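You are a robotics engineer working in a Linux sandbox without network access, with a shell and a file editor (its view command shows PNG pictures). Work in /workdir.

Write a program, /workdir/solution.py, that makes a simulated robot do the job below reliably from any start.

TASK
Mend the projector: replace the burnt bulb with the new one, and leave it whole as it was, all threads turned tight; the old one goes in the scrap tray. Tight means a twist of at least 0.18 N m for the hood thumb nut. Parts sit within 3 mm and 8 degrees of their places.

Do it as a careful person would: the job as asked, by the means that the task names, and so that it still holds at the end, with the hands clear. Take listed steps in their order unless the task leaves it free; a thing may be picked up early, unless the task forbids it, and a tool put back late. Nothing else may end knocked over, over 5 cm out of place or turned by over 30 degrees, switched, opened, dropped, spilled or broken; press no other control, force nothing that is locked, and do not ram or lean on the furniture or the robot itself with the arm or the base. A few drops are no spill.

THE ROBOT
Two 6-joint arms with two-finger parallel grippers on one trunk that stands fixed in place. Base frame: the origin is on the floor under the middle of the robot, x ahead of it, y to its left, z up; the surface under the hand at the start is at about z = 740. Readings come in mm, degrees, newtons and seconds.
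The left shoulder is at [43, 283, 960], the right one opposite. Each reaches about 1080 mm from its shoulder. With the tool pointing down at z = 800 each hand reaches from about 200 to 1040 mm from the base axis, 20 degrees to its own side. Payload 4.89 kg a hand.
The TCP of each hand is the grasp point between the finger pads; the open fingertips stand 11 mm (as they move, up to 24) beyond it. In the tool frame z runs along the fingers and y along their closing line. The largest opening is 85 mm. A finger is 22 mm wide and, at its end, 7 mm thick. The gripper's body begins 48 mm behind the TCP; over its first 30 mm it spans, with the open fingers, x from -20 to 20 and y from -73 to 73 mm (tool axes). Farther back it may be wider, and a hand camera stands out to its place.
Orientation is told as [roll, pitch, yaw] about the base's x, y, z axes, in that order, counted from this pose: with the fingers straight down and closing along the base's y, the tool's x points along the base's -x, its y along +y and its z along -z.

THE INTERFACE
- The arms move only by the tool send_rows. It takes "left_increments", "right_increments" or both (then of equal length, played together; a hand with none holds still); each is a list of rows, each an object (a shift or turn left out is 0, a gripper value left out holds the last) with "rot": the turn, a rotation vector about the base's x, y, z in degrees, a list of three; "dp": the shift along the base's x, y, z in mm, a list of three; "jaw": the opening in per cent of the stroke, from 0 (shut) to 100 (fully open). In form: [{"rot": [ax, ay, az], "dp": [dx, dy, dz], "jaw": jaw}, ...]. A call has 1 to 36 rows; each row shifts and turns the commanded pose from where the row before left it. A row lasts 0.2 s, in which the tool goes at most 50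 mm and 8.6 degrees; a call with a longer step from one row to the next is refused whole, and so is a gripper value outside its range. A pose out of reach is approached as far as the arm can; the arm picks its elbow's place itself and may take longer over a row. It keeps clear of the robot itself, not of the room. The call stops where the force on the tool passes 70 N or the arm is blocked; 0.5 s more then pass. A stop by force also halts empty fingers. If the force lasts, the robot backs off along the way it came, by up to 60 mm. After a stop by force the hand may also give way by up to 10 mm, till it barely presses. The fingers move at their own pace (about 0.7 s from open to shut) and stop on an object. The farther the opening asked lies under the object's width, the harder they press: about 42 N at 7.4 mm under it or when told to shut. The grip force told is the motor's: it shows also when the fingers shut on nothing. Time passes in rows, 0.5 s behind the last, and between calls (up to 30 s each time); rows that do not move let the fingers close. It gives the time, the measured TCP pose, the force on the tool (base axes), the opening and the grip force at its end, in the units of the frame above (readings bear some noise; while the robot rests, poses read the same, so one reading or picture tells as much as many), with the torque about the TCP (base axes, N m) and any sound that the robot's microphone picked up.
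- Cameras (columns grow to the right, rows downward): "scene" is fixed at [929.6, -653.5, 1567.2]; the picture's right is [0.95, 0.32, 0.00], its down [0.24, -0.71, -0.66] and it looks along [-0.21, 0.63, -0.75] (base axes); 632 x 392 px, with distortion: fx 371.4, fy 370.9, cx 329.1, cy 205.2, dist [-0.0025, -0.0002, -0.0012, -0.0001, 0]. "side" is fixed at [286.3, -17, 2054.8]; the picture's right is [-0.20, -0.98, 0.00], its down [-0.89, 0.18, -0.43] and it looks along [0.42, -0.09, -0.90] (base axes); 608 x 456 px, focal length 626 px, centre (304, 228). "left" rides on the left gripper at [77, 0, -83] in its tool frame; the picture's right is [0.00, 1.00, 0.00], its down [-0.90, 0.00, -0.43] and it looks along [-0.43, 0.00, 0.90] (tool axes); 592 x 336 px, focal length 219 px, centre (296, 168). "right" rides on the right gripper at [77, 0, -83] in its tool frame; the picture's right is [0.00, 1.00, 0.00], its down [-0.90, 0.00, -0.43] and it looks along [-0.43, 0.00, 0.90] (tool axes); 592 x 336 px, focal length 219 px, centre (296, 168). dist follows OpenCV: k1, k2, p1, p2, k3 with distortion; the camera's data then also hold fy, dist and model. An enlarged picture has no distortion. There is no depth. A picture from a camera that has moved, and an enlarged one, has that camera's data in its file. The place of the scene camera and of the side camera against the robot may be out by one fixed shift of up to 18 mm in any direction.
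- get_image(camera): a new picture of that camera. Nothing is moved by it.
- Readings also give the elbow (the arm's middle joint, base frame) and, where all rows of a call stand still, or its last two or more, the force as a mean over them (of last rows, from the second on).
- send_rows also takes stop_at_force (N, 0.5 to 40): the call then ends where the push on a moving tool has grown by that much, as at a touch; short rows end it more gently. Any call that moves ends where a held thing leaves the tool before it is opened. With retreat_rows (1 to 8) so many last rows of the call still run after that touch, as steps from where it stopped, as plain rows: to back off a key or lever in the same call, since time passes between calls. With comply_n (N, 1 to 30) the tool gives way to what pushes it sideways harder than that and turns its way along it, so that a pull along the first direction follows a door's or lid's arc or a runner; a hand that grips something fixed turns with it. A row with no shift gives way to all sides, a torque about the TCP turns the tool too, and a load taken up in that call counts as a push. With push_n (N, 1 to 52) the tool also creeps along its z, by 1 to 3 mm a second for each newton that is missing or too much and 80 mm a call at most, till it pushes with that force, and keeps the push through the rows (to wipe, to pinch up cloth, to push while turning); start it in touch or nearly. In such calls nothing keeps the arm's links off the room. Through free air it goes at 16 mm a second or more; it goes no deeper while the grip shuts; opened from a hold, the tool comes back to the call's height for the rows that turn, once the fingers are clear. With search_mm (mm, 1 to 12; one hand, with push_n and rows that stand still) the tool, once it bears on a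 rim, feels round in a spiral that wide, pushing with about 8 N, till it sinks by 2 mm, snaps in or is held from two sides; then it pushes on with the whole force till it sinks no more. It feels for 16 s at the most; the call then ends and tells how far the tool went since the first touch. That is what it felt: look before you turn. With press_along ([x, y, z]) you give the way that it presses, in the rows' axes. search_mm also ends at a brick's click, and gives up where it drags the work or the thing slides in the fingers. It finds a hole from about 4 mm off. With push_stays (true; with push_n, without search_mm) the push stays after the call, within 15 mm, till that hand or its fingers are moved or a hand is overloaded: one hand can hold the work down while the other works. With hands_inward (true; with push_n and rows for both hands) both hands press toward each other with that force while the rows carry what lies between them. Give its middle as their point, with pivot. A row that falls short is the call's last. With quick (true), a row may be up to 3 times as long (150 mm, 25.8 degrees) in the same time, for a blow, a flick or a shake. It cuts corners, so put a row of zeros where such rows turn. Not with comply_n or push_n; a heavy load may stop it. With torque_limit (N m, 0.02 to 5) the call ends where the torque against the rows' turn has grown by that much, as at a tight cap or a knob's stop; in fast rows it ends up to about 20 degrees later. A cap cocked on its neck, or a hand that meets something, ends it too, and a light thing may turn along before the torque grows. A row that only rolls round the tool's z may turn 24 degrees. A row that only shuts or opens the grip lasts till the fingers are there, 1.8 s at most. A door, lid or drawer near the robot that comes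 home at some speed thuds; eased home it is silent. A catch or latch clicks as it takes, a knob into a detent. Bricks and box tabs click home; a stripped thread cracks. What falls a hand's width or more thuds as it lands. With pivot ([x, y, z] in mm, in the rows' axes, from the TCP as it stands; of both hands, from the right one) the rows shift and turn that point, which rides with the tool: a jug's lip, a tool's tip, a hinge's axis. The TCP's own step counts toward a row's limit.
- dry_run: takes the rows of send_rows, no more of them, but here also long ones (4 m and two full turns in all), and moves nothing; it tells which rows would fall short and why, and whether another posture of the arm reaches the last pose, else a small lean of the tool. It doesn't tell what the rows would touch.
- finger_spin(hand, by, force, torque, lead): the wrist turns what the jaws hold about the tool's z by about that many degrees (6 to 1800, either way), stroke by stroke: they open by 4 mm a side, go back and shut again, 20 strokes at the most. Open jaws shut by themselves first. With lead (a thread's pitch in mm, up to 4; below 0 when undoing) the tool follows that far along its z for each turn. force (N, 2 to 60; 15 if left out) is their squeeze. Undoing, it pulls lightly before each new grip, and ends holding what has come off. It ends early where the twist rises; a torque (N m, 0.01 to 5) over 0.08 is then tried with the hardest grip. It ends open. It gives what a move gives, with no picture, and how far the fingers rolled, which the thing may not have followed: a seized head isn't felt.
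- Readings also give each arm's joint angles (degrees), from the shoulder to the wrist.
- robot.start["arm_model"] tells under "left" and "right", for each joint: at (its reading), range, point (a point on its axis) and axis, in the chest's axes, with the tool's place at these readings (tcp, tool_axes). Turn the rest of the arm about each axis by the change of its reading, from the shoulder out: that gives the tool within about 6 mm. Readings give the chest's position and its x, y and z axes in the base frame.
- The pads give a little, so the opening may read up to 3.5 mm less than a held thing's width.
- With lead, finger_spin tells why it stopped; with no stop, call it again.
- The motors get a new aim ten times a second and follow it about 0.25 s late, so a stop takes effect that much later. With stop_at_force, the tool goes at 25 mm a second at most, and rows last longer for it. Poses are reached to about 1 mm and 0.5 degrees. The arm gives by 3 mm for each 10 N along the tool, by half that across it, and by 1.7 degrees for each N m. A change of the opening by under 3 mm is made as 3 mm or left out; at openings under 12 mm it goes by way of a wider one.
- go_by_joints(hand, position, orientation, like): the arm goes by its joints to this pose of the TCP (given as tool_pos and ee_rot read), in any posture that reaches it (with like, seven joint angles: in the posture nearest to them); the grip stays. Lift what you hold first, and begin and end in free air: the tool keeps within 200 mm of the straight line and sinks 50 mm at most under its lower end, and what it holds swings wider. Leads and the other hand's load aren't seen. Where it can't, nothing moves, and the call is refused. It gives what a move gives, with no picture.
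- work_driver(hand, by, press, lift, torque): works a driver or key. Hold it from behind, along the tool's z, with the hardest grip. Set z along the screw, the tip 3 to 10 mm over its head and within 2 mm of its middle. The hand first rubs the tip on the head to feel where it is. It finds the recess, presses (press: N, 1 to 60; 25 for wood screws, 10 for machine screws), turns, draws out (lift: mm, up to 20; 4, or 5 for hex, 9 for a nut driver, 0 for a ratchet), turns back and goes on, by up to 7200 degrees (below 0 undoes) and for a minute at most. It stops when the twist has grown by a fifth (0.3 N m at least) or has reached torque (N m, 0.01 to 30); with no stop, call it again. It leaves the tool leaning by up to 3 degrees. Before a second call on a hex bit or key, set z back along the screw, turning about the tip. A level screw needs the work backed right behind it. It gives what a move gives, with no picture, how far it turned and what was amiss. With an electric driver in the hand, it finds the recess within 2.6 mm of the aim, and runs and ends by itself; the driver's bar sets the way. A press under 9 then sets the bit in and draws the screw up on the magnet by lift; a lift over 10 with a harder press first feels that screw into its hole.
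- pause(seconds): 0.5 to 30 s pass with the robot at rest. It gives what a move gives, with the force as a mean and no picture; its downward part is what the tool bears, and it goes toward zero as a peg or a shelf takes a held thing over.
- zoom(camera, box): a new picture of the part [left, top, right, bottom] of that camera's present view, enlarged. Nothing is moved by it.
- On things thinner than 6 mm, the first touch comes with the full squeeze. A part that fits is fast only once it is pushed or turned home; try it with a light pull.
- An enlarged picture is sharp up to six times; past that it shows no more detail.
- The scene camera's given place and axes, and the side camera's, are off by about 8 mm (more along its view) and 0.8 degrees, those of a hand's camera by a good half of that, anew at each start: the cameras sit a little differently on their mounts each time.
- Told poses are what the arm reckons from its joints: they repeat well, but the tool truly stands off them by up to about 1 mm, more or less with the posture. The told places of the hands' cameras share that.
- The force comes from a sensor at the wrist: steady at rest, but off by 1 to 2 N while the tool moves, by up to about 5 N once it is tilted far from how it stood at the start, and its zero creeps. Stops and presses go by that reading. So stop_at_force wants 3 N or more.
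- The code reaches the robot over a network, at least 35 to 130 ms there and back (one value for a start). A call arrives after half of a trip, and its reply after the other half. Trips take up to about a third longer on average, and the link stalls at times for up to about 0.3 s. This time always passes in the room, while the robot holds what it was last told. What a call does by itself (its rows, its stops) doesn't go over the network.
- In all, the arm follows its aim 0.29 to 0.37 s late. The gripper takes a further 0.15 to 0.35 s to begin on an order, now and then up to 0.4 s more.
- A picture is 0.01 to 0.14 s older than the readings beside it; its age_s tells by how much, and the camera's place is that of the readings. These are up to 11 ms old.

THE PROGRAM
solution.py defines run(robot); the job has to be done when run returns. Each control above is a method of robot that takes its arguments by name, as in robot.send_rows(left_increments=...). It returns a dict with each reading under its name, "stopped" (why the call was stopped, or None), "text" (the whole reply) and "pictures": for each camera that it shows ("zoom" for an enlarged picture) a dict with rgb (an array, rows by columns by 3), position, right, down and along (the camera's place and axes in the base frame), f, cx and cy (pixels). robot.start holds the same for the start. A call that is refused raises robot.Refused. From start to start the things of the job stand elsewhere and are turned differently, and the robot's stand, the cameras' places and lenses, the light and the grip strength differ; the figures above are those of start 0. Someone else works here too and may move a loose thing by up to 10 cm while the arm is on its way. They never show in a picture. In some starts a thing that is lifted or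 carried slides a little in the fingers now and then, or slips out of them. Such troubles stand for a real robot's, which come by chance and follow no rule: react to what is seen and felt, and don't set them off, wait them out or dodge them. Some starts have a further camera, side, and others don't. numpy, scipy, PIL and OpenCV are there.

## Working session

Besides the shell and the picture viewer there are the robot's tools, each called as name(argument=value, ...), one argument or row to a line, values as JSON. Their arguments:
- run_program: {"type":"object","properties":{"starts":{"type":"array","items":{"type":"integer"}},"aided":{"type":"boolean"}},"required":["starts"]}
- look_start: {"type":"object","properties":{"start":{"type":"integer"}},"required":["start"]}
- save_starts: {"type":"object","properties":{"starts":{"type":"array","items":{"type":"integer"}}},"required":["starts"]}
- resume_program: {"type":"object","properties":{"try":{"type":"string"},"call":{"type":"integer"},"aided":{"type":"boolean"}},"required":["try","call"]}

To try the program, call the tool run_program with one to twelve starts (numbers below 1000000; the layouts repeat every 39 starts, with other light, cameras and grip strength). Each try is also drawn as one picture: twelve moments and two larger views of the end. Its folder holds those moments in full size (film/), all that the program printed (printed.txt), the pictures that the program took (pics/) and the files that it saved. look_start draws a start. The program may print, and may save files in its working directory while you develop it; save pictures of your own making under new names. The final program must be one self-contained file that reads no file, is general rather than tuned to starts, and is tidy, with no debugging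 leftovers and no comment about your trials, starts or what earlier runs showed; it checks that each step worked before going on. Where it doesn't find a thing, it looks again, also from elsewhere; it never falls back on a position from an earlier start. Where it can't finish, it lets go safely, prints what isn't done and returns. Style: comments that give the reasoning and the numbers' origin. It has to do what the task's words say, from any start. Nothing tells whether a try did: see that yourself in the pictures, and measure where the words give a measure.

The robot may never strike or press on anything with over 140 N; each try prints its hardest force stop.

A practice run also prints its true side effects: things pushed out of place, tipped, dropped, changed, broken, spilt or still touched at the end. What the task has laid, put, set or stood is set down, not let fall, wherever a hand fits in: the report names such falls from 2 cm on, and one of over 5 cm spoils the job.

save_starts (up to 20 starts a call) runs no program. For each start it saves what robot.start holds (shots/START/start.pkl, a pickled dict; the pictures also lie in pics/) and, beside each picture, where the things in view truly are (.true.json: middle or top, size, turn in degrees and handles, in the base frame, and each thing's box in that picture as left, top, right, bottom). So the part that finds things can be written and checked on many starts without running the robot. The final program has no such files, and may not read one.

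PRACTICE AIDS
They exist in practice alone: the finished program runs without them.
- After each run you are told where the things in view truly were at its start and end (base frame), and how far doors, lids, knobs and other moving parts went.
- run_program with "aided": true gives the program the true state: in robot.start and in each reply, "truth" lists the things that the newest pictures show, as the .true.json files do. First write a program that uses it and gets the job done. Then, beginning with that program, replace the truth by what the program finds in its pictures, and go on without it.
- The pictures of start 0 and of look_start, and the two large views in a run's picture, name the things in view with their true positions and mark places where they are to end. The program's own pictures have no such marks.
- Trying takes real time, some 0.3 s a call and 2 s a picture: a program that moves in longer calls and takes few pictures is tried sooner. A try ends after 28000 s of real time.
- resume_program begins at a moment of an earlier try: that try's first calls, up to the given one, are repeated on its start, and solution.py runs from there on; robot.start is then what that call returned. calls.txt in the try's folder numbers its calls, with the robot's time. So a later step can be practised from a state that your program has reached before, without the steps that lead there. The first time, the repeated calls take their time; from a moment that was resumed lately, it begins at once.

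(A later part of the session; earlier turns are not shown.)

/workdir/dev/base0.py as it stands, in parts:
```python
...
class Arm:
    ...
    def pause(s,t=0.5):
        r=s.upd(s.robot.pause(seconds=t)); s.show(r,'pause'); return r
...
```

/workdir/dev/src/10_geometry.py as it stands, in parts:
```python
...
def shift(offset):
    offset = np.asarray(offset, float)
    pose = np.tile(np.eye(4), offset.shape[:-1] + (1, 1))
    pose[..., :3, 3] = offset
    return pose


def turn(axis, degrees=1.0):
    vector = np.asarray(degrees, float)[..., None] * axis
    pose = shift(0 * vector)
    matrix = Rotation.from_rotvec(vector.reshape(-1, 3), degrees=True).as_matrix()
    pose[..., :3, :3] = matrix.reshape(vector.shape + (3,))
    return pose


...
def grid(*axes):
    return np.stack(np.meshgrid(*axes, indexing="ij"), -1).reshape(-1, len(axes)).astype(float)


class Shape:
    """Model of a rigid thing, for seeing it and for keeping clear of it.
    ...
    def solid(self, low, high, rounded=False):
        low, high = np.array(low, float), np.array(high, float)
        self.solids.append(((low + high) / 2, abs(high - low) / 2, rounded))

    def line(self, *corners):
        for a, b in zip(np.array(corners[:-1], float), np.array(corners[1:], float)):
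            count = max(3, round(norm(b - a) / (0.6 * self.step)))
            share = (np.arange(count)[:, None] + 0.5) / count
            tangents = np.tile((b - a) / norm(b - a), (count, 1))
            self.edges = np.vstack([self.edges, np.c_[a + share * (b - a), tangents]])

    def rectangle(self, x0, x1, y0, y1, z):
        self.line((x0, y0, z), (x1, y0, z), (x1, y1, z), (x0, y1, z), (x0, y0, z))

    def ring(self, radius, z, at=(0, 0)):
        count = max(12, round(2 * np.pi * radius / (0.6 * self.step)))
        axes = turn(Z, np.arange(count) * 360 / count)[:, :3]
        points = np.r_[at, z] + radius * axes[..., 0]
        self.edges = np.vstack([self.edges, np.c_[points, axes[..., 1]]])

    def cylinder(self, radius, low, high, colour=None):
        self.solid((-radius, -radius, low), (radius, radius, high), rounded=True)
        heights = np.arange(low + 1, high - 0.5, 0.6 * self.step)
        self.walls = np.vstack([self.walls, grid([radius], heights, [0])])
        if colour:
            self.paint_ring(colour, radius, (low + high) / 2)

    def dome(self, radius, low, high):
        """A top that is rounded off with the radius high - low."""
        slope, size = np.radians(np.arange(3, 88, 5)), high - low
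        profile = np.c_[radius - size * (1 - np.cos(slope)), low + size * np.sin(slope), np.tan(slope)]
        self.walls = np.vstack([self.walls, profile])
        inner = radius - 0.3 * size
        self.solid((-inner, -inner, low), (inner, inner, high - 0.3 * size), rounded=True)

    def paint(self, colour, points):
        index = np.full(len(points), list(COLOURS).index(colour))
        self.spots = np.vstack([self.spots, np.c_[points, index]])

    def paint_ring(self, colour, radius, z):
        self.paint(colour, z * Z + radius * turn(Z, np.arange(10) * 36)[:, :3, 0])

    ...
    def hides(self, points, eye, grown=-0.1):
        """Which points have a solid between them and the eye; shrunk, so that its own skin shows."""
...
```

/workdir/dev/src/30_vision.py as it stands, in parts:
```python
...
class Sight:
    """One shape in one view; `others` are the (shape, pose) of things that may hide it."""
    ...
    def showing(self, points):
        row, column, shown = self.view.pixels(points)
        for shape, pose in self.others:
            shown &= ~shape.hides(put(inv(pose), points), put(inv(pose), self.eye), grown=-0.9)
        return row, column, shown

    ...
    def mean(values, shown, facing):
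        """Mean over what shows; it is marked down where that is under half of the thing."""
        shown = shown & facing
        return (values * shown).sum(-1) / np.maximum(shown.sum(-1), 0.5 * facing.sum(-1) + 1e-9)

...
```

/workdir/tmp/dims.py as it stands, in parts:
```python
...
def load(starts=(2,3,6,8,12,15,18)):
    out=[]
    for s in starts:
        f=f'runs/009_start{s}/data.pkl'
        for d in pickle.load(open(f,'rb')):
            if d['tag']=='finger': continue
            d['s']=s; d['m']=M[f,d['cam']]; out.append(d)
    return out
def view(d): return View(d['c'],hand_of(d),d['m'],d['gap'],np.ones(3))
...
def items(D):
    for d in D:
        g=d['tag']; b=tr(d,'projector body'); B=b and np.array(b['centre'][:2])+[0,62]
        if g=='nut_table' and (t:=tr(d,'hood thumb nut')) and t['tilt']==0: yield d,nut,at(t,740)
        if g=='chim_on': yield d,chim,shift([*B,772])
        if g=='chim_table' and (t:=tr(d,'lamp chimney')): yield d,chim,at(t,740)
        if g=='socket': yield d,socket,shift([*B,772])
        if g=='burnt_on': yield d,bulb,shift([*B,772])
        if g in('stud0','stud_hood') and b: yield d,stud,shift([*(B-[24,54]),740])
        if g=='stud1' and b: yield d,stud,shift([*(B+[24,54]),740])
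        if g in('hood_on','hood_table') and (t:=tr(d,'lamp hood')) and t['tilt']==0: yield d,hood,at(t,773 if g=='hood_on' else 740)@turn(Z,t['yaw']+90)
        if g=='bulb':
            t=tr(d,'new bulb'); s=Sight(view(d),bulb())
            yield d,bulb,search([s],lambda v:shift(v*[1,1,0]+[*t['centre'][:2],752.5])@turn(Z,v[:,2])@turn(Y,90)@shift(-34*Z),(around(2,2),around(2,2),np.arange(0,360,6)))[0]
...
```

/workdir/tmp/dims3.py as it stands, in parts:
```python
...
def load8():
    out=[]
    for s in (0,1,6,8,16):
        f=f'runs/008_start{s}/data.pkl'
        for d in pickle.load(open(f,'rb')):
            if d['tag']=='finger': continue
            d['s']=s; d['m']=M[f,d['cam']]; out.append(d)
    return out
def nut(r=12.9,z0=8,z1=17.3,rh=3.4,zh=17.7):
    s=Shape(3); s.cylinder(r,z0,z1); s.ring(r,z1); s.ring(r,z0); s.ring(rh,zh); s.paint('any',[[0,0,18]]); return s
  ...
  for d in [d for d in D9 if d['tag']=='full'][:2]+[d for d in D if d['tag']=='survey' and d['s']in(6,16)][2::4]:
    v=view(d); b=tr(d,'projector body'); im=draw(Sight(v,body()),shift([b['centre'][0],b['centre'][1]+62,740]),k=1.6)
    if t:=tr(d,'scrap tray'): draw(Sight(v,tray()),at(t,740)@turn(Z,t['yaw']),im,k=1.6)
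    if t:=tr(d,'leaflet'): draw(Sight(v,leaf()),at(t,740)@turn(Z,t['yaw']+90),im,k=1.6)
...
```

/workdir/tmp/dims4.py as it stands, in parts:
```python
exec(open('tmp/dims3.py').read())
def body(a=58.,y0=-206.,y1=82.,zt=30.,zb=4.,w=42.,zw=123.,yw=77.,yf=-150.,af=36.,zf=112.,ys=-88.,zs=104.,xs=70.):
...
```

View /workdir/tmp/a.png

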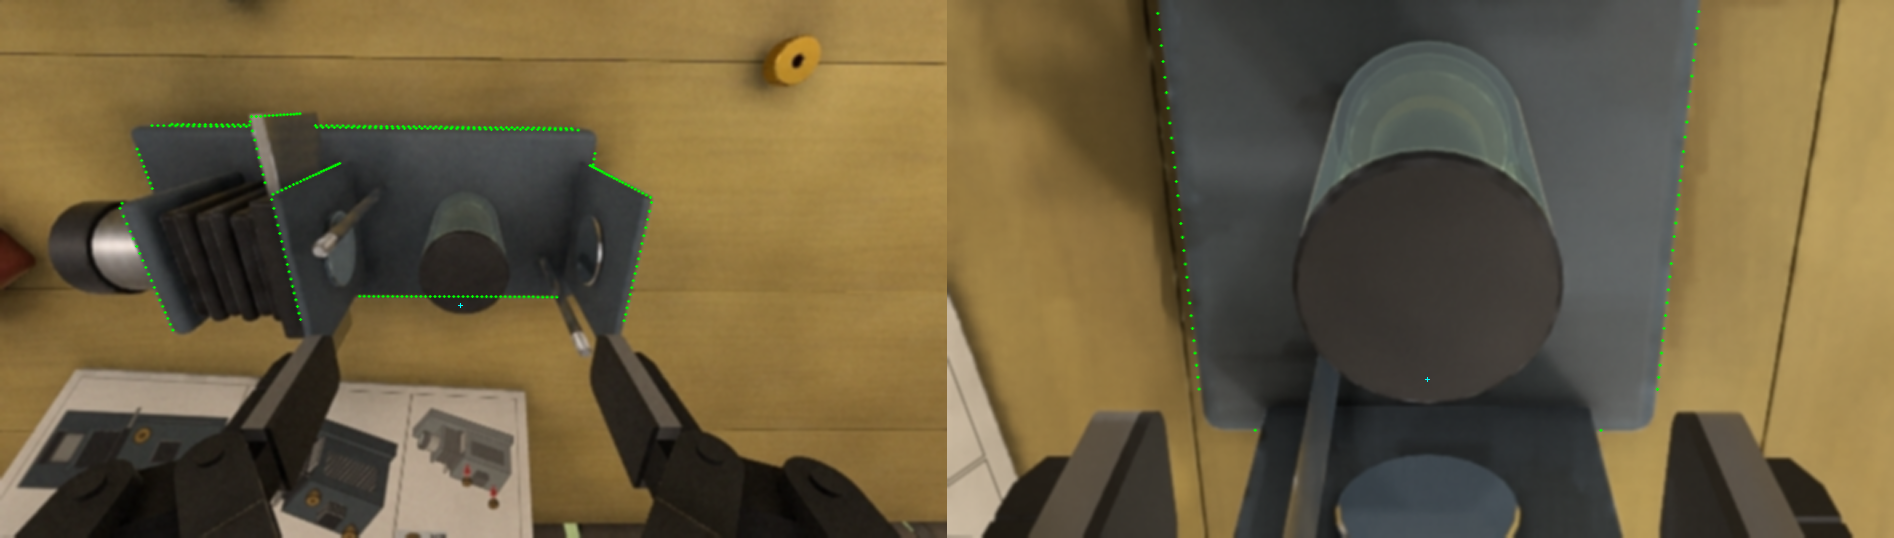

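```bash
cd /workdir && cat > dev/src/20_shapes.py <<'E'

# ------------------------------------------------------------------------------
# What the things look like.  Sizes were measured on the parts in close pictures.
# Each thing's z is its axis, counted from its foot.
# ------------------------------------------------------------------------------

def ramp(value, none, full):
    return np.clip((value - none) / (full - none), 0, 1)


# How well a pixel suits a colour, from its brightness, log(red / blue) and log(red / green).
COLOURS = {
    "wood": lambda light, warm, red: ramp(abs(warm - 0.8), 0.3, 0.2) * ramp(abs(red - 0.16), 0.2, 0.14),
    "brass": lambda light, warm, red: ramp(warm, 0.95, 1.15) * ramp(red, 0.75, 0.6),
    "red": lambda light, warm, red: ramp(red, 0.5, 0.7) * ramp(warm - red, 0.7, 0.45),
    "blue": lambda light, warm, red: ramp(warm, -0.1, -0.4),
    "slate": lambda light, warm, red: ramp(warm, 0.25, 0.0) * ramp(light, 150, 125),
    "black": lambda light, warm, red: ramp(light, 95, 65) * ramp(warm, 0.8, 0.5),
    "white": lambda light, warm, red: ramp(light, 70, 100) * ramp(abs(warm), 0.5, 0.35),
    "grey": lambda light, warm, red: ramp(abs(warm), 0.68, 0.52),
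    "green": lambda light, warm, red: ramp(red, 0.12, 0.05),
}


def colour_maps(rgb):
    r, g, b = np.moveaxis(np.log(rgb), -1, 0)
    return np.array([suits(rgb.mean(2), r - b, r - g) for suits in COLOURS.values()])


# The projector's own frame: on the table under the socket, the lens towards -y.
DECK, HOOD_FOOT, HOOD_PLATE, STUD_TIP = 32, 33, 127, 139
STUDS = np.array([(-24, -54), (24, 54)])


def projector_shape():
    shape = Shape(10)
    shape.solid((-60, -207.5, 10), (60, 83, 27.3))  # the base, up to its rounded edge
    shape.solid((-55, -202, 0), (55, 78, DECK))
    shape.solid((-34, -149, DECK), (34, -88, 112))  # lens board and bellows
    shape.solid((-22, -202, 56), (22, -149, 100))  # lens
    shape.solid((-69, -88, 55), (69, -80, 104))  # slide carrier
    shape.line((-34, -149, 45), (-34, -149, 112), (34, -149, 112), (34, -149, 45))
    for z in (10, 27.3):
        shape.rectangle(-60, 60, -207.5, 83, z)
    for side, (x, y) in zip((-1, 1), STUDS):
        shape.solid((-41, 71 * side, DECK), (41, 76 * side, 124))  # end wall of the lamp house
        shape.solid((x - 3, y - 3, DECK), (x + 3, y + 3, STUD_TIP), rounded=True)
        shape.line((69 * side, -88, 55), (69 * side, -88, 104), (45 * side, -88, 104))
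    shape.paint("slate", grid([-53, 53], np.linspace(-195, 70, 8), [DECK]))
    shape.paint("black", grid([-25, 0, 25], [-130, -115, -100], [112]))
    shape.paint("grey", grid([0], [-195, -165], [100]))
    return shape


def socket_shape():
    shape = Shape(3)
    shape.cylinder(17.5, 0, 9.2)
    shape.ring(17.5, 9.2)
    shape.ring(9.5, 9.2)
    shape.paint_ring("white", 15, 9.2)
    return shape


def stud_shape():
    """The bright threaded end of a stud; z counts from the hood's plate, as a tight nut's does."""
    shape = Shape(1.2)
    shape.cylinder(3.0, 1, 10.5, "white")
    shape.ring(2.0, 12.2)
    shape.paint_ring("white", 1.2, 12.2)
    return shape


def nut_shape():
    shape = Shape(3)
    shape.cylinder(12.95, 7.2, 17, "brass")
    shape.solid((-8, -8, 0), (8, 8, 7.2), rounded=True)
    for radius, z in ((12.95, 17), (12.95, 7.2), (3.3, 17), (8, 0), (3.3, 0)):
        shape.ring(radius, z)
    for radius, z in ((9, 17), (10.5, 7.2), (5.5, 0)):
        shape.paint_ring("brass", radius, z)
    return shape


def hood_shape():
    shape = Shape(8)
    shape.solid((-47, -78, 91), (47, 78, 93.7))
    shape.solid((-18, -18, 93.7), (18, 18, 112.5))  # the vent, which serves as the handle
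    shape.rectangle(-47, 47, -78.2, 78.2, 93.7)
    shape.rectangle(-17.9, 17.9, -17.9, 17.9, 112.5)
    for side, stud in zip((-1, 1), STUDS):
        shape.solid((44 * side, -78, 0), (47 * side, 78, 93.7))
        shape.line((47 * side, 78.2, 93.7), (47 * side, 78.2, 0), (47 * side, -78.2, 0), (47 * side, -78.2, 93.7))
        shape.ring(3.9, 93.7, stud)
        shape.paint("slate", grid([36 * side], [-68, -34, 0, 34, 68], [93.7]))
        shape.paint("grey", grid([47 * side], [-66, 0, 66], [12, 82]))
    shape.paint("black", grid([-9, 9], [-9, 9], [112.5]))
    return shape


def chimney_shape():
    shape = Shape(5)
    shape.cylinder(21.6, 0, 75.3, "green")
    shape.cylinder(21.75, 75.3, 79, "black")
    for radius, z in ((21.6, 0), (21.75, 75.3), (21.75, 79)):
        shape.ring(radius, z)
    shape.paint_ring("black", 16, 79)
    return shape


def bulb_shape(glass, cap):
    shape = Shape(4)
    shape.cylinder(8.5, 1.5, 10.6, "brass")
    shape.cylinder(12.3, 10.6, 20.2, "brass")
    shape.cylinder(12.5, 20.2, 39, glass)
    shape.cylinder(12.5, 39, 58.2, glass)
    shape.dome(12.5, 58.2, 68.3)
    for radius, z in ((7.4, 0.3), (12.3, 10.6), (12.5, 20.2), (12.5, 58.2)):
        shape.ring(radius, z)
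    shape.paint_ring(cap, 11.5, 62)
    shape.paint_ring(cap, 6, 66)
    return shape


def tray_shape():
    shape = Shape(8)
    for side in (-1, 1):
        shape.solid((61 * side, -53.5, 0), (64 * side, 53.5, 26))
        shape.solid((-64, 51 * side, 0), (64, 53.5 * side, 26))
    shape.rectangle(-64, 64, -53.5, 53.5, 26)
    shape.paint("red", grid([-54, -18, 18, 54], [-44, 0, 44], [22]))
    return shape


def leaflet_shape():
    """An A3 sheet; its stand is behind it, on +x."""
    shape = Shape(16)
    shape.solid((0, -211, 0), (60, 211, 297))
    shape.line((0, -211, 0), (0, 211, 0), (0, 211, 297), (0, -211, 297), (0, -211, 0))
    shape.paint("white", grid([0], [-202, 202], np.linspace(10, 285, 8)))
    shape.paint("grey", grid([0], np.linspace(-170, 170, 6), [12, 140, 280]))
    return shape


def fingertip(gap):
    """How far the fingertips stand beyond the TCP: the pads swing on links 57 mm long."""
    return np.sqrt(57.15 ** 2 - (gap / 2 - 5.5) ** 2) - 32.85


def finger_shape(gap):
    """The edges of both fingers, in the tool's frame."""
    shape, tip = Shape(2), fingertip(gap)
    for side in (-1, 1):
        def at(x, outward, back):
            return x, side * (gap / 2 + outward), tip - back

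        shape.line(at(11, 1.6, 9), at(11, 1.6, 36.4))
        shape.line(at(11, 6.62, 9), at(11, 6.62, 36.4))
        shape.line(at(-11, 0.07, 9), at(-11, 0.07, 30))
        for _ in range(2):  # the short cross edges alone tell the distance, so they count twice
            shape.line(at(11, 2, 37.43), at(11, 6.6, 37.43))
            shape.line(at(9.5, 1, 1.19), at(9.5, 6, 1.19))
        shape.paint("grey", [at(x, out, back) for x, out in ((11, 1), (11, 5.5), (-4, 0)) for back in (5, 20, 35)])
    return shape


def gripper_blocks(gap):
    """Corners of convex blocks that cover what the hand's own camera sees of the gripper."""
    y, tip = gap / 2, fingertip(gap)
    pad = grid([-11, 11], [y, y + 7], [tip - 38, tip])
    back = grid([-8, 8], [y + 7, y + 14], [tip - 45, tip - 5])
    inner = np.vstack([grid([-17, 17], [y + 1, y + 12], [tip - 42]), grid([-19, 19], [y / 2 + 6, y / 2 + 19], [-45])])
    outer = np.vstack([grid([-13, 13], [y + 12, y + 28], [tip - 46]), grid([-13, 13], [y / 2 + 15, y / 2 + 40], [-45])])
    palm = grid([-20, 20], [0, 20], [-47])
    return [block * [1, side, 1] for block in (pad, back, inner, outer, palm) for side in (-1, 1)]

E
cat > tmp/col.py <<'E'
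exec(open('tmp/dims3.py').read())
from collections import defaultdict
D=load()+load8()
SH={nut.__name__:nut_shape(),'chim':chimney_shape(),'socket':socket_shape(),'stud':stud_shape(),'hood':hood_shape()}
I=[(d,d['tag'],SH[f.__name__] if f.__name__!='bulb' else bulb_shape(*(('grey','blue') if d['tag']=='bulb' else ('black','black'))),p) for d,f,p in items(D)]
for d in D:
    if d['tag'] in('survey',):
        if t:=tr(d,'scrap tray'): I.append((d,'tray',tray_shape(),at(t,740)@turn(Z,t['yaw'])))
        if t:=tr(d,'leaflet'): I.append((d,'leaf',leaflet_shape(),at(t,740)@turn(Z,t['yaw']+90)@shift(-94*X)@turn(Y,28.5)))
        if t:=tr(d,'projector body'): I.append((d,'body',projector_shape(),at(t,740)@shift(62*Y)))
        if t:=tr(d,'hood thumb nut'): I.append((d,'nutfar',nut_shape(),at(t,867)))
S=defaultdict(list);names=list(COLOURS)
feat=lambda c:np.c_[c.mean(1),np.log(c[:,0]/c[:,2]),np.log(c[:,0]/c[:,1])]
for d,n,sh,p in I:
    v=view(d); s=Sight(v,sh); P=sh.spots[:,:3]; r,c,ok=s.showing(put(p,P)); ok&=~sh.hides(P,put(inv(p),s.eye))
    for k,f in zip(sh.spots[ok,3].astype(int),feat(v.rgb[r[ok],c[ok]])): S[n,names[k]].append(f)
for k,v in S.items():
    q=np.percentile(v,[5,25,50,75,95],axis=0).T; print(f'{k[0]:10s} {k[1]:6s}',len(v),q[0].astype(int),q[1],q[2],round(float(np.mean(COLOURS[k[1]](*np.array(v).T))),2))
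print('table')
for d in D:
    if d['tag']=='full' or d['tag']=='survey' and d['p'][0]>600:
        f=feat(view(d).rgb.reshape(-1,3)); f=f[(f[:,1]>.5)&(f[:,1]<1.2)&(f[:,2]<.4)&(f[:,0]>60)]; q=np.percentile(f,[5,50,99],axis=0).T; 
        if (d['s'],d['cam']) not in S: print(d['s'],d['cam'],q[0].astype(int),q[1],q[2])
        S[d['s'],d['cam']]=1
E
python3 tmp/col.py
```

```text
Traceback (most recent call last):
  File "/workdir/tmp/col.py", line 5, in <module>
    I=[(d,d['tag'],SH[f.__name__] if f.__name__!='bulb' else bulb_shape(*(('grey','blue') if d['tag']=='bulb' else ('black','black'))),p) for d,f,p in items(D)]
                                                                                                                                                       ~~~~~^^^
  File "<string>", line 43, in items
  File "<string>", line 22, in bulb
  File "/workdir/dev/src/10_geometry.py", line 129, in paint
    index = np.full(len(points), list(COLOURS).index(colour))
                                 ~~~~~~~~~~~~~~~~~~~^^^^^^^^
ValueError: 'any' is not in list
```

```bash
cd /workdir && sed -i "s/'any'/'grey'/g" tmp/dims*.py && python3 tmp/col.py
```

```text
bulb       brass  73 [ 63  70  80  96 120] [1.05 1.33 1.43 1.61 2.01] [0.22 0.27 0.3  0.34 0.39] 0.94
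bulb       grey   72 [ 90 101 112 120 137] [0.08 0.2  0.28 0.48 0.57] [0.   0.05 0.07 0.12 0.15] 0.97
bulb       blue   76 [ 75  81  88  94 108] [-0.82 -0.68 -0.59 -0.49 -0.01] [-0.43 -0.35 -0.29 -0.22 -0.01] 0.87
nut_table  brass  210 [ 61  78 109 118 127] [1.13 1.2  1.27 1.38 1.91] [0.19 0.22 0.24 0.31 0.4 ] 0.96
hood_on    slate  68 [71 78 83 87 93] [-0.22 -0.19 -0.08 -0.06 -0.04] [-0.13 -0.11 -0.06 -0.05 -0.04] 1.0
hood_on    grey   42 [62 68 77 83 90] [-0.04  0.01  0.09  0.14  0.22] [-0.07 -0.03 -0.01  0.03  0.07] 1.0
hood_on    black  28 [40 40 41 43 45] [0.01 0.04 0.12 0.15 0.2 ] [0.   0.02 0.05 0.08 0.11] 1.0
hood_table slate  70 [ 74  82  87  92 100] [-0.24 -0.21 -0.11 -0.09 -0.07] [-0.13 -0.11 -0.07 -0.06 -0.04] 1.0
hood_table grey   42 [60 68 74 79 84] [0.03 0.12 0.18 0.24 0.33] [-0.03  0.01  0.03  0.07  0.1 ] 1.0
hood_table black  28 [36 39 43 47 54] [-0.01  0.03  0.08  0.13  0.16] [0.   0.02 0.05 0.07 0.1 ] 1.0
chim_on    green  28 [68 75 80 85 96] [-0.18 -0.1  -0.07 -0.02  0.06] [-0.15 -0.14 -0.11 -0.09 -0.07] 1.0
chim_on    black  98 [27 43 47 54 64] [0.03 0.07 0.14 0.18 0.23] [-0.03  0.02  0.05  0.08  0.12] 0.98
chim_table green  35 [ 96 104 113 121 139] [0.48 0.51 0.55 0.61 0.68] [0.07 0.08 0.1  0.13 0.16] 0.33
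chim_table black  105 [36 42 46 52 90] [0.01 0.09 0.16 0.31 0.57] [0.   0.04 0.07 0.09 0.16] 0.92
burnt_on   brass  28 [ 67  76  84  94 109] [0.4  0.45 0.66 0.78 0.88] [0.13 0.15 0.2  0.22 0.27] 0.0
burnt_on   black  196 [23 33 40 50 77] [-0.15  0.04  0.13  0.23  0.38] [-0.09  0.01  0.05  0.09  0.14] 0.95
socket     white  70 [ 33 127 140 151 172] [0.14 0.19 0.25 0.28 1.12] [0.04 0.06 0.09 0.11 0.18] 0.8
nutfar     brass  256 [ 42  60  80 100 120] [0.52 0.85 1.05 1.17 1.51] [0.12 0.19 0.22 0.25 0.31] 0.5
body       slate  87 [44 53 61 68 79] [-0.19 -0.14 -0.08 -0.04  0.08] [-0.12 -0.09 -0.07 -0.05  0.01] 0.95
body       black  68 [24 31 37 45 79] [0.   0.05 0.1  0.29 0.59] [-0.01  0.03  0.05  0.08  0.14] 0.92
body       grey   16 [ 36  43  60 103 127] [0.01 0.06 0.09 0.11 0.16] [-0.01  0.01  0.03  0.05  0.08] 1.0
tray       red    24 [34 37 49 66 73] [0.79 0.86 0.89 1.04 1.19] [0.65 0.7  0.73 0.83 0.95] 0.96
table
2 right [ 78  98 114] [0.72 0.77 0.86] [0.16 0.18 0.21]
2 left [ 83 109 139] [0.73 0.81 0.9 ] [0.19 0.21 0.24]
3 right [ 71 104 126] [0.68 0.74 0.88] [0.15 0.18 0.22]
3 left [ 74  97 114] [0.67 0.74 0.86] [0.15 0.18 0.21]
6 right [ 82 117 141] [0.66 0.72 0.81] [0.16 0.18 0.22]
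6 left [ 86 119 140] [0.67 0.73 0.84] [0.16 0.19 0.22]
8 right [ 81 108 127] [0.61 0.65 0.74] [0.11 0.12 0.17]
8 left [ 85 106 121] [0.61 0.66 0.76] [0.12 0.14 0.18]
12 right [ 91 120 138] [0.73 0.78 0.86] [0.19 0.2  0.23]
12 left [ 89 123 160] [0.7  0.76 0.85] [0.18 0.2  0.24]
15 right [ 83 108 124] [0.61 0.65 0.75] [0.12 0.14 0.19]
15 left [ 93 121 144] [0.64 0.69 0.78] [0.14 0.16 0.2 ]
18 right [105 139 164] [0.64 0.69 0.79] [0.17 0.18 0.22]
18 left [ 84 114 138] [0.58 0.64 0.72] [0.11 0.13 0.17]
0 left [ 79 105 122] [0.65 0.7  0.83] [0.17 0.19 0.23]
0 right [ 89 122 138] [0.62 0.67 0.78] [0.15 0.16 0.21]
1 left [100 146 172] [0.61 0.68 0.8 ] [0.14 0.16 0.21]
1 right [ 93 122 143] [0.6  0.64 0.74] [0.11 0.13 0.17]
16 left [ 91 128 147] [0.62 0.68 0.77] [0.14 0.15 0.21]
16 right [ 76 109 128] [0.62 0.69 0.79] [0.13 0.15 0.2 ]
```

```bash
cd /workdir && grep -h -E '^(tight|push)' runs/009_start2/log.txt | cut -c1-170; grep -h '^screw' runs/009_start2/log.txt | cut -c1-420 | sed -n '1p;7,9p'; for s in 3 8 15; do grep -h '^push' runs/009_start$s/log.txt | tail -2| cut -c1-200;  grep -h '^tight' runs/009_start$s/log.txt | awk '{printf "%s ",$9}' | sed 's/\[[^,]*,[^,]*,//g'; echo; done; cat runs/009_start*/log.txt | sed -n 's/.* g [0-9.]* [0-9.-]* //p' | sed 's/[0-9.]\+/N/g' | sort | uniq -c | sort -rn | cut -c1-300
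```

```text
push e[0.9,1.1,1.4][-0.1,0.3,0.3] 247.7 [830.9,153.1,833.1] [0.3,0.1,90.3] F [-1.9,-1.8,2.5] T [0.08,0.21,0.01] g 24.8 35.5  
push e[0.9,1.1,2.9][-0.1,0.3,0.3] 248.6 [830.9,153.1,833.1] [0.3,0.1,90.3] F [-3.0,-1.9,6.3] T [0.09,0.27,0.01] g 24.8 35.9  
push e[0.8,1.0,4.4][-0.1,0.2,0.3] 249.6 [830.8,153.0,833.1] [0.2,0.1,90.3] F [-2.2,-0.8,8.0] T [0.11,0.23,0.01] g 24.8 35.8  
push e[1.0,1.0,5.8][-0.1,0.3,0.2] 250.5 [831.0,153.0,833.0] [0.3,0.1,90.2] F [-4.2,-1.2,11.9] T [0.09,0.3,0.01] g 24.8 35.9  
push e[0.8,0.9,7.3][-0.0,0.2,0.3] 251.4 [830.8,152.9,833.0] [0.2,0.0,90.3] F [-3.5,-0.5,13.5] T [0.13,0.29,0.01] g 24.8 35.7  
push e[1.1,0.9,8.8][-0.1,0.3,0.2] 252.4 [831.1,152.9,833.0] [0.3,0.1,90.2] F [-5.2,-1.0,17.4] T [0.13,0.41,0.01] g 24.8 35.4  
push e[0.9,0.8,10.3][-0.0,0.2,0.3] 253.3 [830.9,152.8,833.0] [0.2,0.0,90.3] F [-4.7,-0.1,19.0] T [0.15,0.36,0.01] g 24.8 35.5  
push e[1.1,0.9,11.7][-0.1,0.3,0.2] 254.2 [831.1,152.9,832.9] [0.3,0.1,90.2] F [-6.4,-0.5,22.6] T [0.13,0.47,0.01] g 24.8 36.0  
push e[1.0,0.8,13.2][-0.0,0.2,0.3] 255.2 [831.0,152.8,832.9] [0.2,0.0,90.3] F [-5.9,0.2,24.5] T [0.18,0.44,0.01] g 24.8 35.5  
push e[1.2,0.7,14.6][-0.1,0.3,0.2] 256.1 [831.2,152.7,832.8] [0.3,0.1,90.2] F [-7.5,-0.4,28.3] T [0.17,0.54,0.01] g 24.8 36.0  
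push e[1.1,0.6,16.1][-0.0,0.2,0.3] 257.1 [831.1,152.6,832.8] [0.2,0.0,90.3] F [-7.0,0.4,29.9] T [0.21,0.51,0.01] g 24.8 36.6  
push e[0.6,0.8,16.5][-0.0,0.1,0.2] 258.0 [830.6,152.8,831.7] [0.1,0.0,90.2] F [-12.5,1.6,32.3] T [0.21,0.41,0.02] g 24.8 35.5  ['heard: snap']
tight e[0.7,0.9,-0.1][-0.2,0.1,-123.6] 387.7 [806.7,98.9,903.7] [0.2,0.1,58.5] F [-0.8,-1.0,2.8] T [0.03,-0.21,0.12] g 25.1 34.9  
tight e[0.8,0.9,-0.1][-0.2,0.2,-123.3] 389.1 [806.8,98.9,903.7] [0.2,0.1,55.8] F [0.1,-0.6,2.6] T [-0.04,-0.14,0.35] g 25.1 34.7  
tight e[0.8,0.9,-0.2][-0.1,0.1,-123.2] 390.4 [806.8,98.9,903.6] [0.1,0.0,52.9] F [0.0,-0.8,2.6] T [0.13,-0.1,0.36] g 25.7 35.1  
tight e[0.9,0.9,-0.2][-0.0,0.1,-123.3] 391.8 [806.9,98.9,903.6] [0.1,0.0,49.8] F [0.1,-0.9,2.8] T [0.01,-0.13,0.37] g 25.7 35.3  
tight e[1.0,0.9,-0.3][-0.0,0.1,-123.4] 393.1 [807.0,98.9,903.5] [0.1,0.0,46.7] F [0.4,-1.1,2.7] T [0.16,0.02,0.31] g 25.7 36.1  
tight e[0.7,0.6,-0.3][0.1,0.2,-123.4] 394.4 [806.7,98.6,903.5] [0.1,-0.1,43.7] F [-0.6,-1.1,2.9] T [0.03,-0.17,0.3] g 26.0 36.6  
tight e[0.8,0.6,-0.4][0.1,0.1,-123.2] 395.8 [806.8,98.6,903.4] [0.1,-0.1,40.9] F [1.2,-1.0,2.4] T [0.18,0.11,0.24] g 26.0 36.6  
tight e[0.8,0.5,-0.5][0.1,0.3,-123.4] 397.1 [806.8,98.5,903.3] [0.2,-0.1,37.7] F [-0.5,-0.4,4.1] T [0.06,0.0,0.23] g 26.0 37.2  
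tight e[1.0,0.7,-0.6][-0.1,0.2,-123.8] 398.4 [807.0,98.7,903.2] [0.2,0.1,34.3] F [0.4,-0.9,3.2] T [0.14,0.03,0.2] g 26.0 36.8  
tight e[0.9,0.6,-0.6][-0.1,0.2,-123.6] 399.8 [806.9,98.6,903.2] [0.2,0.1,31.5] F [0.5,-1.1,3.0] T [0.07,-0.07,0.15] g 25.7 36.6  
tight e[0.9,0.6,-0.7][-0.1,0.2,-123.8] 401.1 [806.9,98.6,903.1] [0.2,0.1,28.3] F [0.5,-0.9,3.9] T [0.12,0.02,0.07] g 25.7 35.6  
tight e[0.9,0.5,-0.7][-0.1,0.3,-123.8] 402.4 [806.9,98.5,903.1] [0.2,0.1,25.3] F [0.2,-0.6,0.8] T [0.13,0.02,0.12] g 25.1 35.5  
tight e[1.0,0.5,-0.7][-0.1,0.3,-123.5] 403.8 [807.0,98.5,903.1] [0.2,0.1,22.6] F [0.4,-1.0,-0.3] T [0.08,-0.12,0.24] g 25.1 35.0  
tight e[1.0,0.5,-0.7][-0.1,0.3,-123.3] 405.1 [807.0,98.5,903.1] [0.2,0.1,19.8] F [0.3,-2.1,0.5] T [0.09,-0.12,0.29] g 25.1 35.3  
screw e[-1.5,-0.3,-5.5][0.1,0.3,-0.3] 306.3 [804.5,97.7,904.1] [-0.1,-0.3,-175.2] F [-11.3,-1.4,3.6] T [0.24,0.23,0.04] g 26.0 36.2  
screw e[1.5,0.4,4.5][0.1,0.3,0.2] 377.9 [807.5,98.4,903.2] [-0.1,-0.3,-174.7] F [-1.8,-3.0,0.3] T [0.26,0.06,0.04] g 26.0 34.0  
screw e[0.7,0.9,6.0][-0.2,0.1,-124.5] 385.5 [806.7,98.9,903.8] [0.2,0.1,60.6] F [-0.6,0.4,0.8] T [0.1,-0.07,-0.31] g 25.1 34.7 stopped in row 9 (left hand): the torque grew by the amount asked; the commanded pose is now the measured one 
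push e[0.6,0.5,13.2][0.1,-0.1,0.2] 256.8 [830.6,252.5,833.2] [-0.1,-0.1,90.2] F [-3.0,0.4,25.2] T [-0.05,0.12,0.0] g 24.8 38.3  
push e[-0.1,0.6,13.8][0.1,0.0,0.2] 257.7 [829.9,252.6,832.3] [0.0,-0.1,90.2] F [-4.9,0.8,27.1] T [-0.06,0.19,0.0] g 24.8 38.0  ['heard: snap']
0.02] 0.0] 0.01] 0.0] 0.01] 0.01] 0.04] 0.03] 0.02] 0.0] 0.01] 0.02] 0.01] 0.04] 
push e[1.2,-0.3,11.6][0.1,0.3,-0.1] 260.1 [781.2,201.7,833.2] [0.3,-0.1,89.9] F [-5.1,1.2,24.7] T [0.05,0.31,0.02] g 24.9 35.6  
push e[0.7,-0.1,12.2][0.0,0.2,-0.1] 261.2 [780.7,201.9,832.3] [0.2,0.0,89.9] F [-7.8,2.0,24.6] T [0.04,0.24,0.01] g 24.9 35.2  ['heard: snap']
0.1] 0.05] 0.04] 0.12] 0.15] 0.22] 0.23] 0.27] 0.35] 0.35] 0.28] 0.29] 0.26] 0.19] 
push e[1.0,-0.5,11.7][0.1,0.2,-0.1] 254.3 [831.0,201.5,833.3] [0.2,-0.1,89.9] F [-5.0,1.5,22.1] T [0.02,0.32,0.0] g 24.8 38.2  
push e[0.2,-0.4,12.0][0.1,0.2,-0.1] 255.2 [830.2,201.6,832.1] [0.2,-0.1,89.9] F [-8.3,2.8,24.4] T [-0.09,0.26,-0.02] g 24.8 37.8  ['heard: snap']
0.06] 0.09] 0.09] 0.18] 0.25] 0.21] 0.3] 0.31] 0.37] 0.39] 0.3] 0.31] 0.32] 0.25] 
   1039  
     89  ['stops so far: N,the hardest at N N']
     52 stopped in row N (left hand): the force on the tool changed by as much as was asked; the commanded pose now lies on the row's line,as far along as the tool got 
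      7  ['heard: snap']
      7  ['heard: pop']
      6 stopped in row N (left hand): the torque grew by the amount asked; the commanded pose is now the measured one 
      3 stopped in row N (left hand): the force on the tool passed its limit at N N (the readings are from after the stop); the commanded pose is now the measured one ['stops so far: N,the hardest at N N']
      3 stopped in row N (left hand): the force on the tool changed by as much as was asked; the commanded pose now lies on the row's line,as far along as the tool got ['stops so far: N,the hardest at N N']
      1 stopped in row N (left hand): the torque grew by the amount asked; the commanded pose is now the measured one ['stops so far: N,the hardest at N N']
      1 stopped in row N (left hand): the held thing left the tool; the commanded pose is now the measured one ['stops so far: N,the hardest at N N']
      1 stopped in row N (left hand): the held thing left the tool; the commanded pose is now the measured one ['heard: thud']
      1 stopped in row N (left hand): the held thing left the tool; the commanded pose is now the measured one 
```

```bash
cd /workdir && cat dev/base0.py > solution.py && cat >> solution.py <<'E'
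def run(robot):
    def t(rows,**k):
        try:
            r=robot.send_rows(left_increments=rows,**k); return 'ok'
        except robot.Refused as e: return 'REF '+str(e)[:60]
    for a in (0.5,1,2,4,8,15):
        v=23*np.array([np.sin(np.radians(a)),0,np.cos(np.radians(a))])
        print('axis',a,t([dict(rot=v.tolist()),dict(rot=(-v).tolist())]))
    for d in (0.2,0.5,1,3,10,30):
        print('dp',d,t([dict(rot=[0,0,23],dp=[d,0,0]),dict(rot=[0,0,-23],dp=[-d,0,0])]))
    print(t([{},{}],stop_at_force=4),t([{},{}],torque_limit=.2),t([dict(rot=[0,0,5])],torque_limit=.2,stop_at_force=20))
    p=np.array(robot.pause(seconds=.5)['left_tool_pos'])
    for r in (806,810,812,814,816,818):
        z=900; d=np.hypot(np.sqrt(r*r-(z+242-960)**2)+100,134); q=np.array([60+d*np.cos(-.4),420+d*np.sin(-.4),z]); m=q-[60,0,0]
        print(r,robot.dry_run(left_increments=[dict(dp=(m-p).tolist()),dict(dp=(q-m).tolist())])['text'][:130])
E
```

```text
(no output)
```

run_program(
  starts=[0],
  aided=true,
)

```text
start 0: the program ran to its end; ended at 14 s after 22 calls; force stops 0; side effects: none; picture: runs/010_start0/film.png
truly, at the start (base frame, mm): lamp hood middle [830.0, 52.0, 830.0], turned -90.0 degrees; new bulb middle [671.0, -256.0, 752.0], turned -125.0 degrees; hood thumb nut middle [854.0, 106.0, 876.0], turned -90.0 degrees; hood thumb nut middle [806.0, -2.0, 876.0], turned -90.0 degrees; scrap tray top [950.0, -316.0, 744.0], turned -68.0 degrees
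truly, at the end (base frame, mm): lamp hood middle [830.0, 52.0, 830.0], turned -90.0 degrees; new bulb middle [671.0, -256.0, 752.0], turned -125.0 degrees; hood thumb nut middle [854.0, 106.0, 876.0], turned -90.0 degrees; hood thumb nut middle [806.0, -2.0, 876.0], turned -90.0 degrees; scrap tray top [950.0, -316.0, 744.0], turned -68.0 degrees
axis 0.5 ok
axis 1 ok
axis 2 ok
axis 4 ok
axis 8 ok
axis 15 REF row 1 steps farther than a row can; nothing moved
dp 0.2 ok
dp 0.5 ok
dp 1 ok
dp 3 REF row 1 steps farther than a row can; nothing moved
dp 10 REF row 1 steps farther than a row can; nothing moved
dp 30 REF row 1 steps farther than a row can; nothing moved
ok ok ok
806 every row is in reach
810 every row is in reach
812 every row is in reach
814 every row is in reach
816 every row is in reach
818 every row is in reach
```

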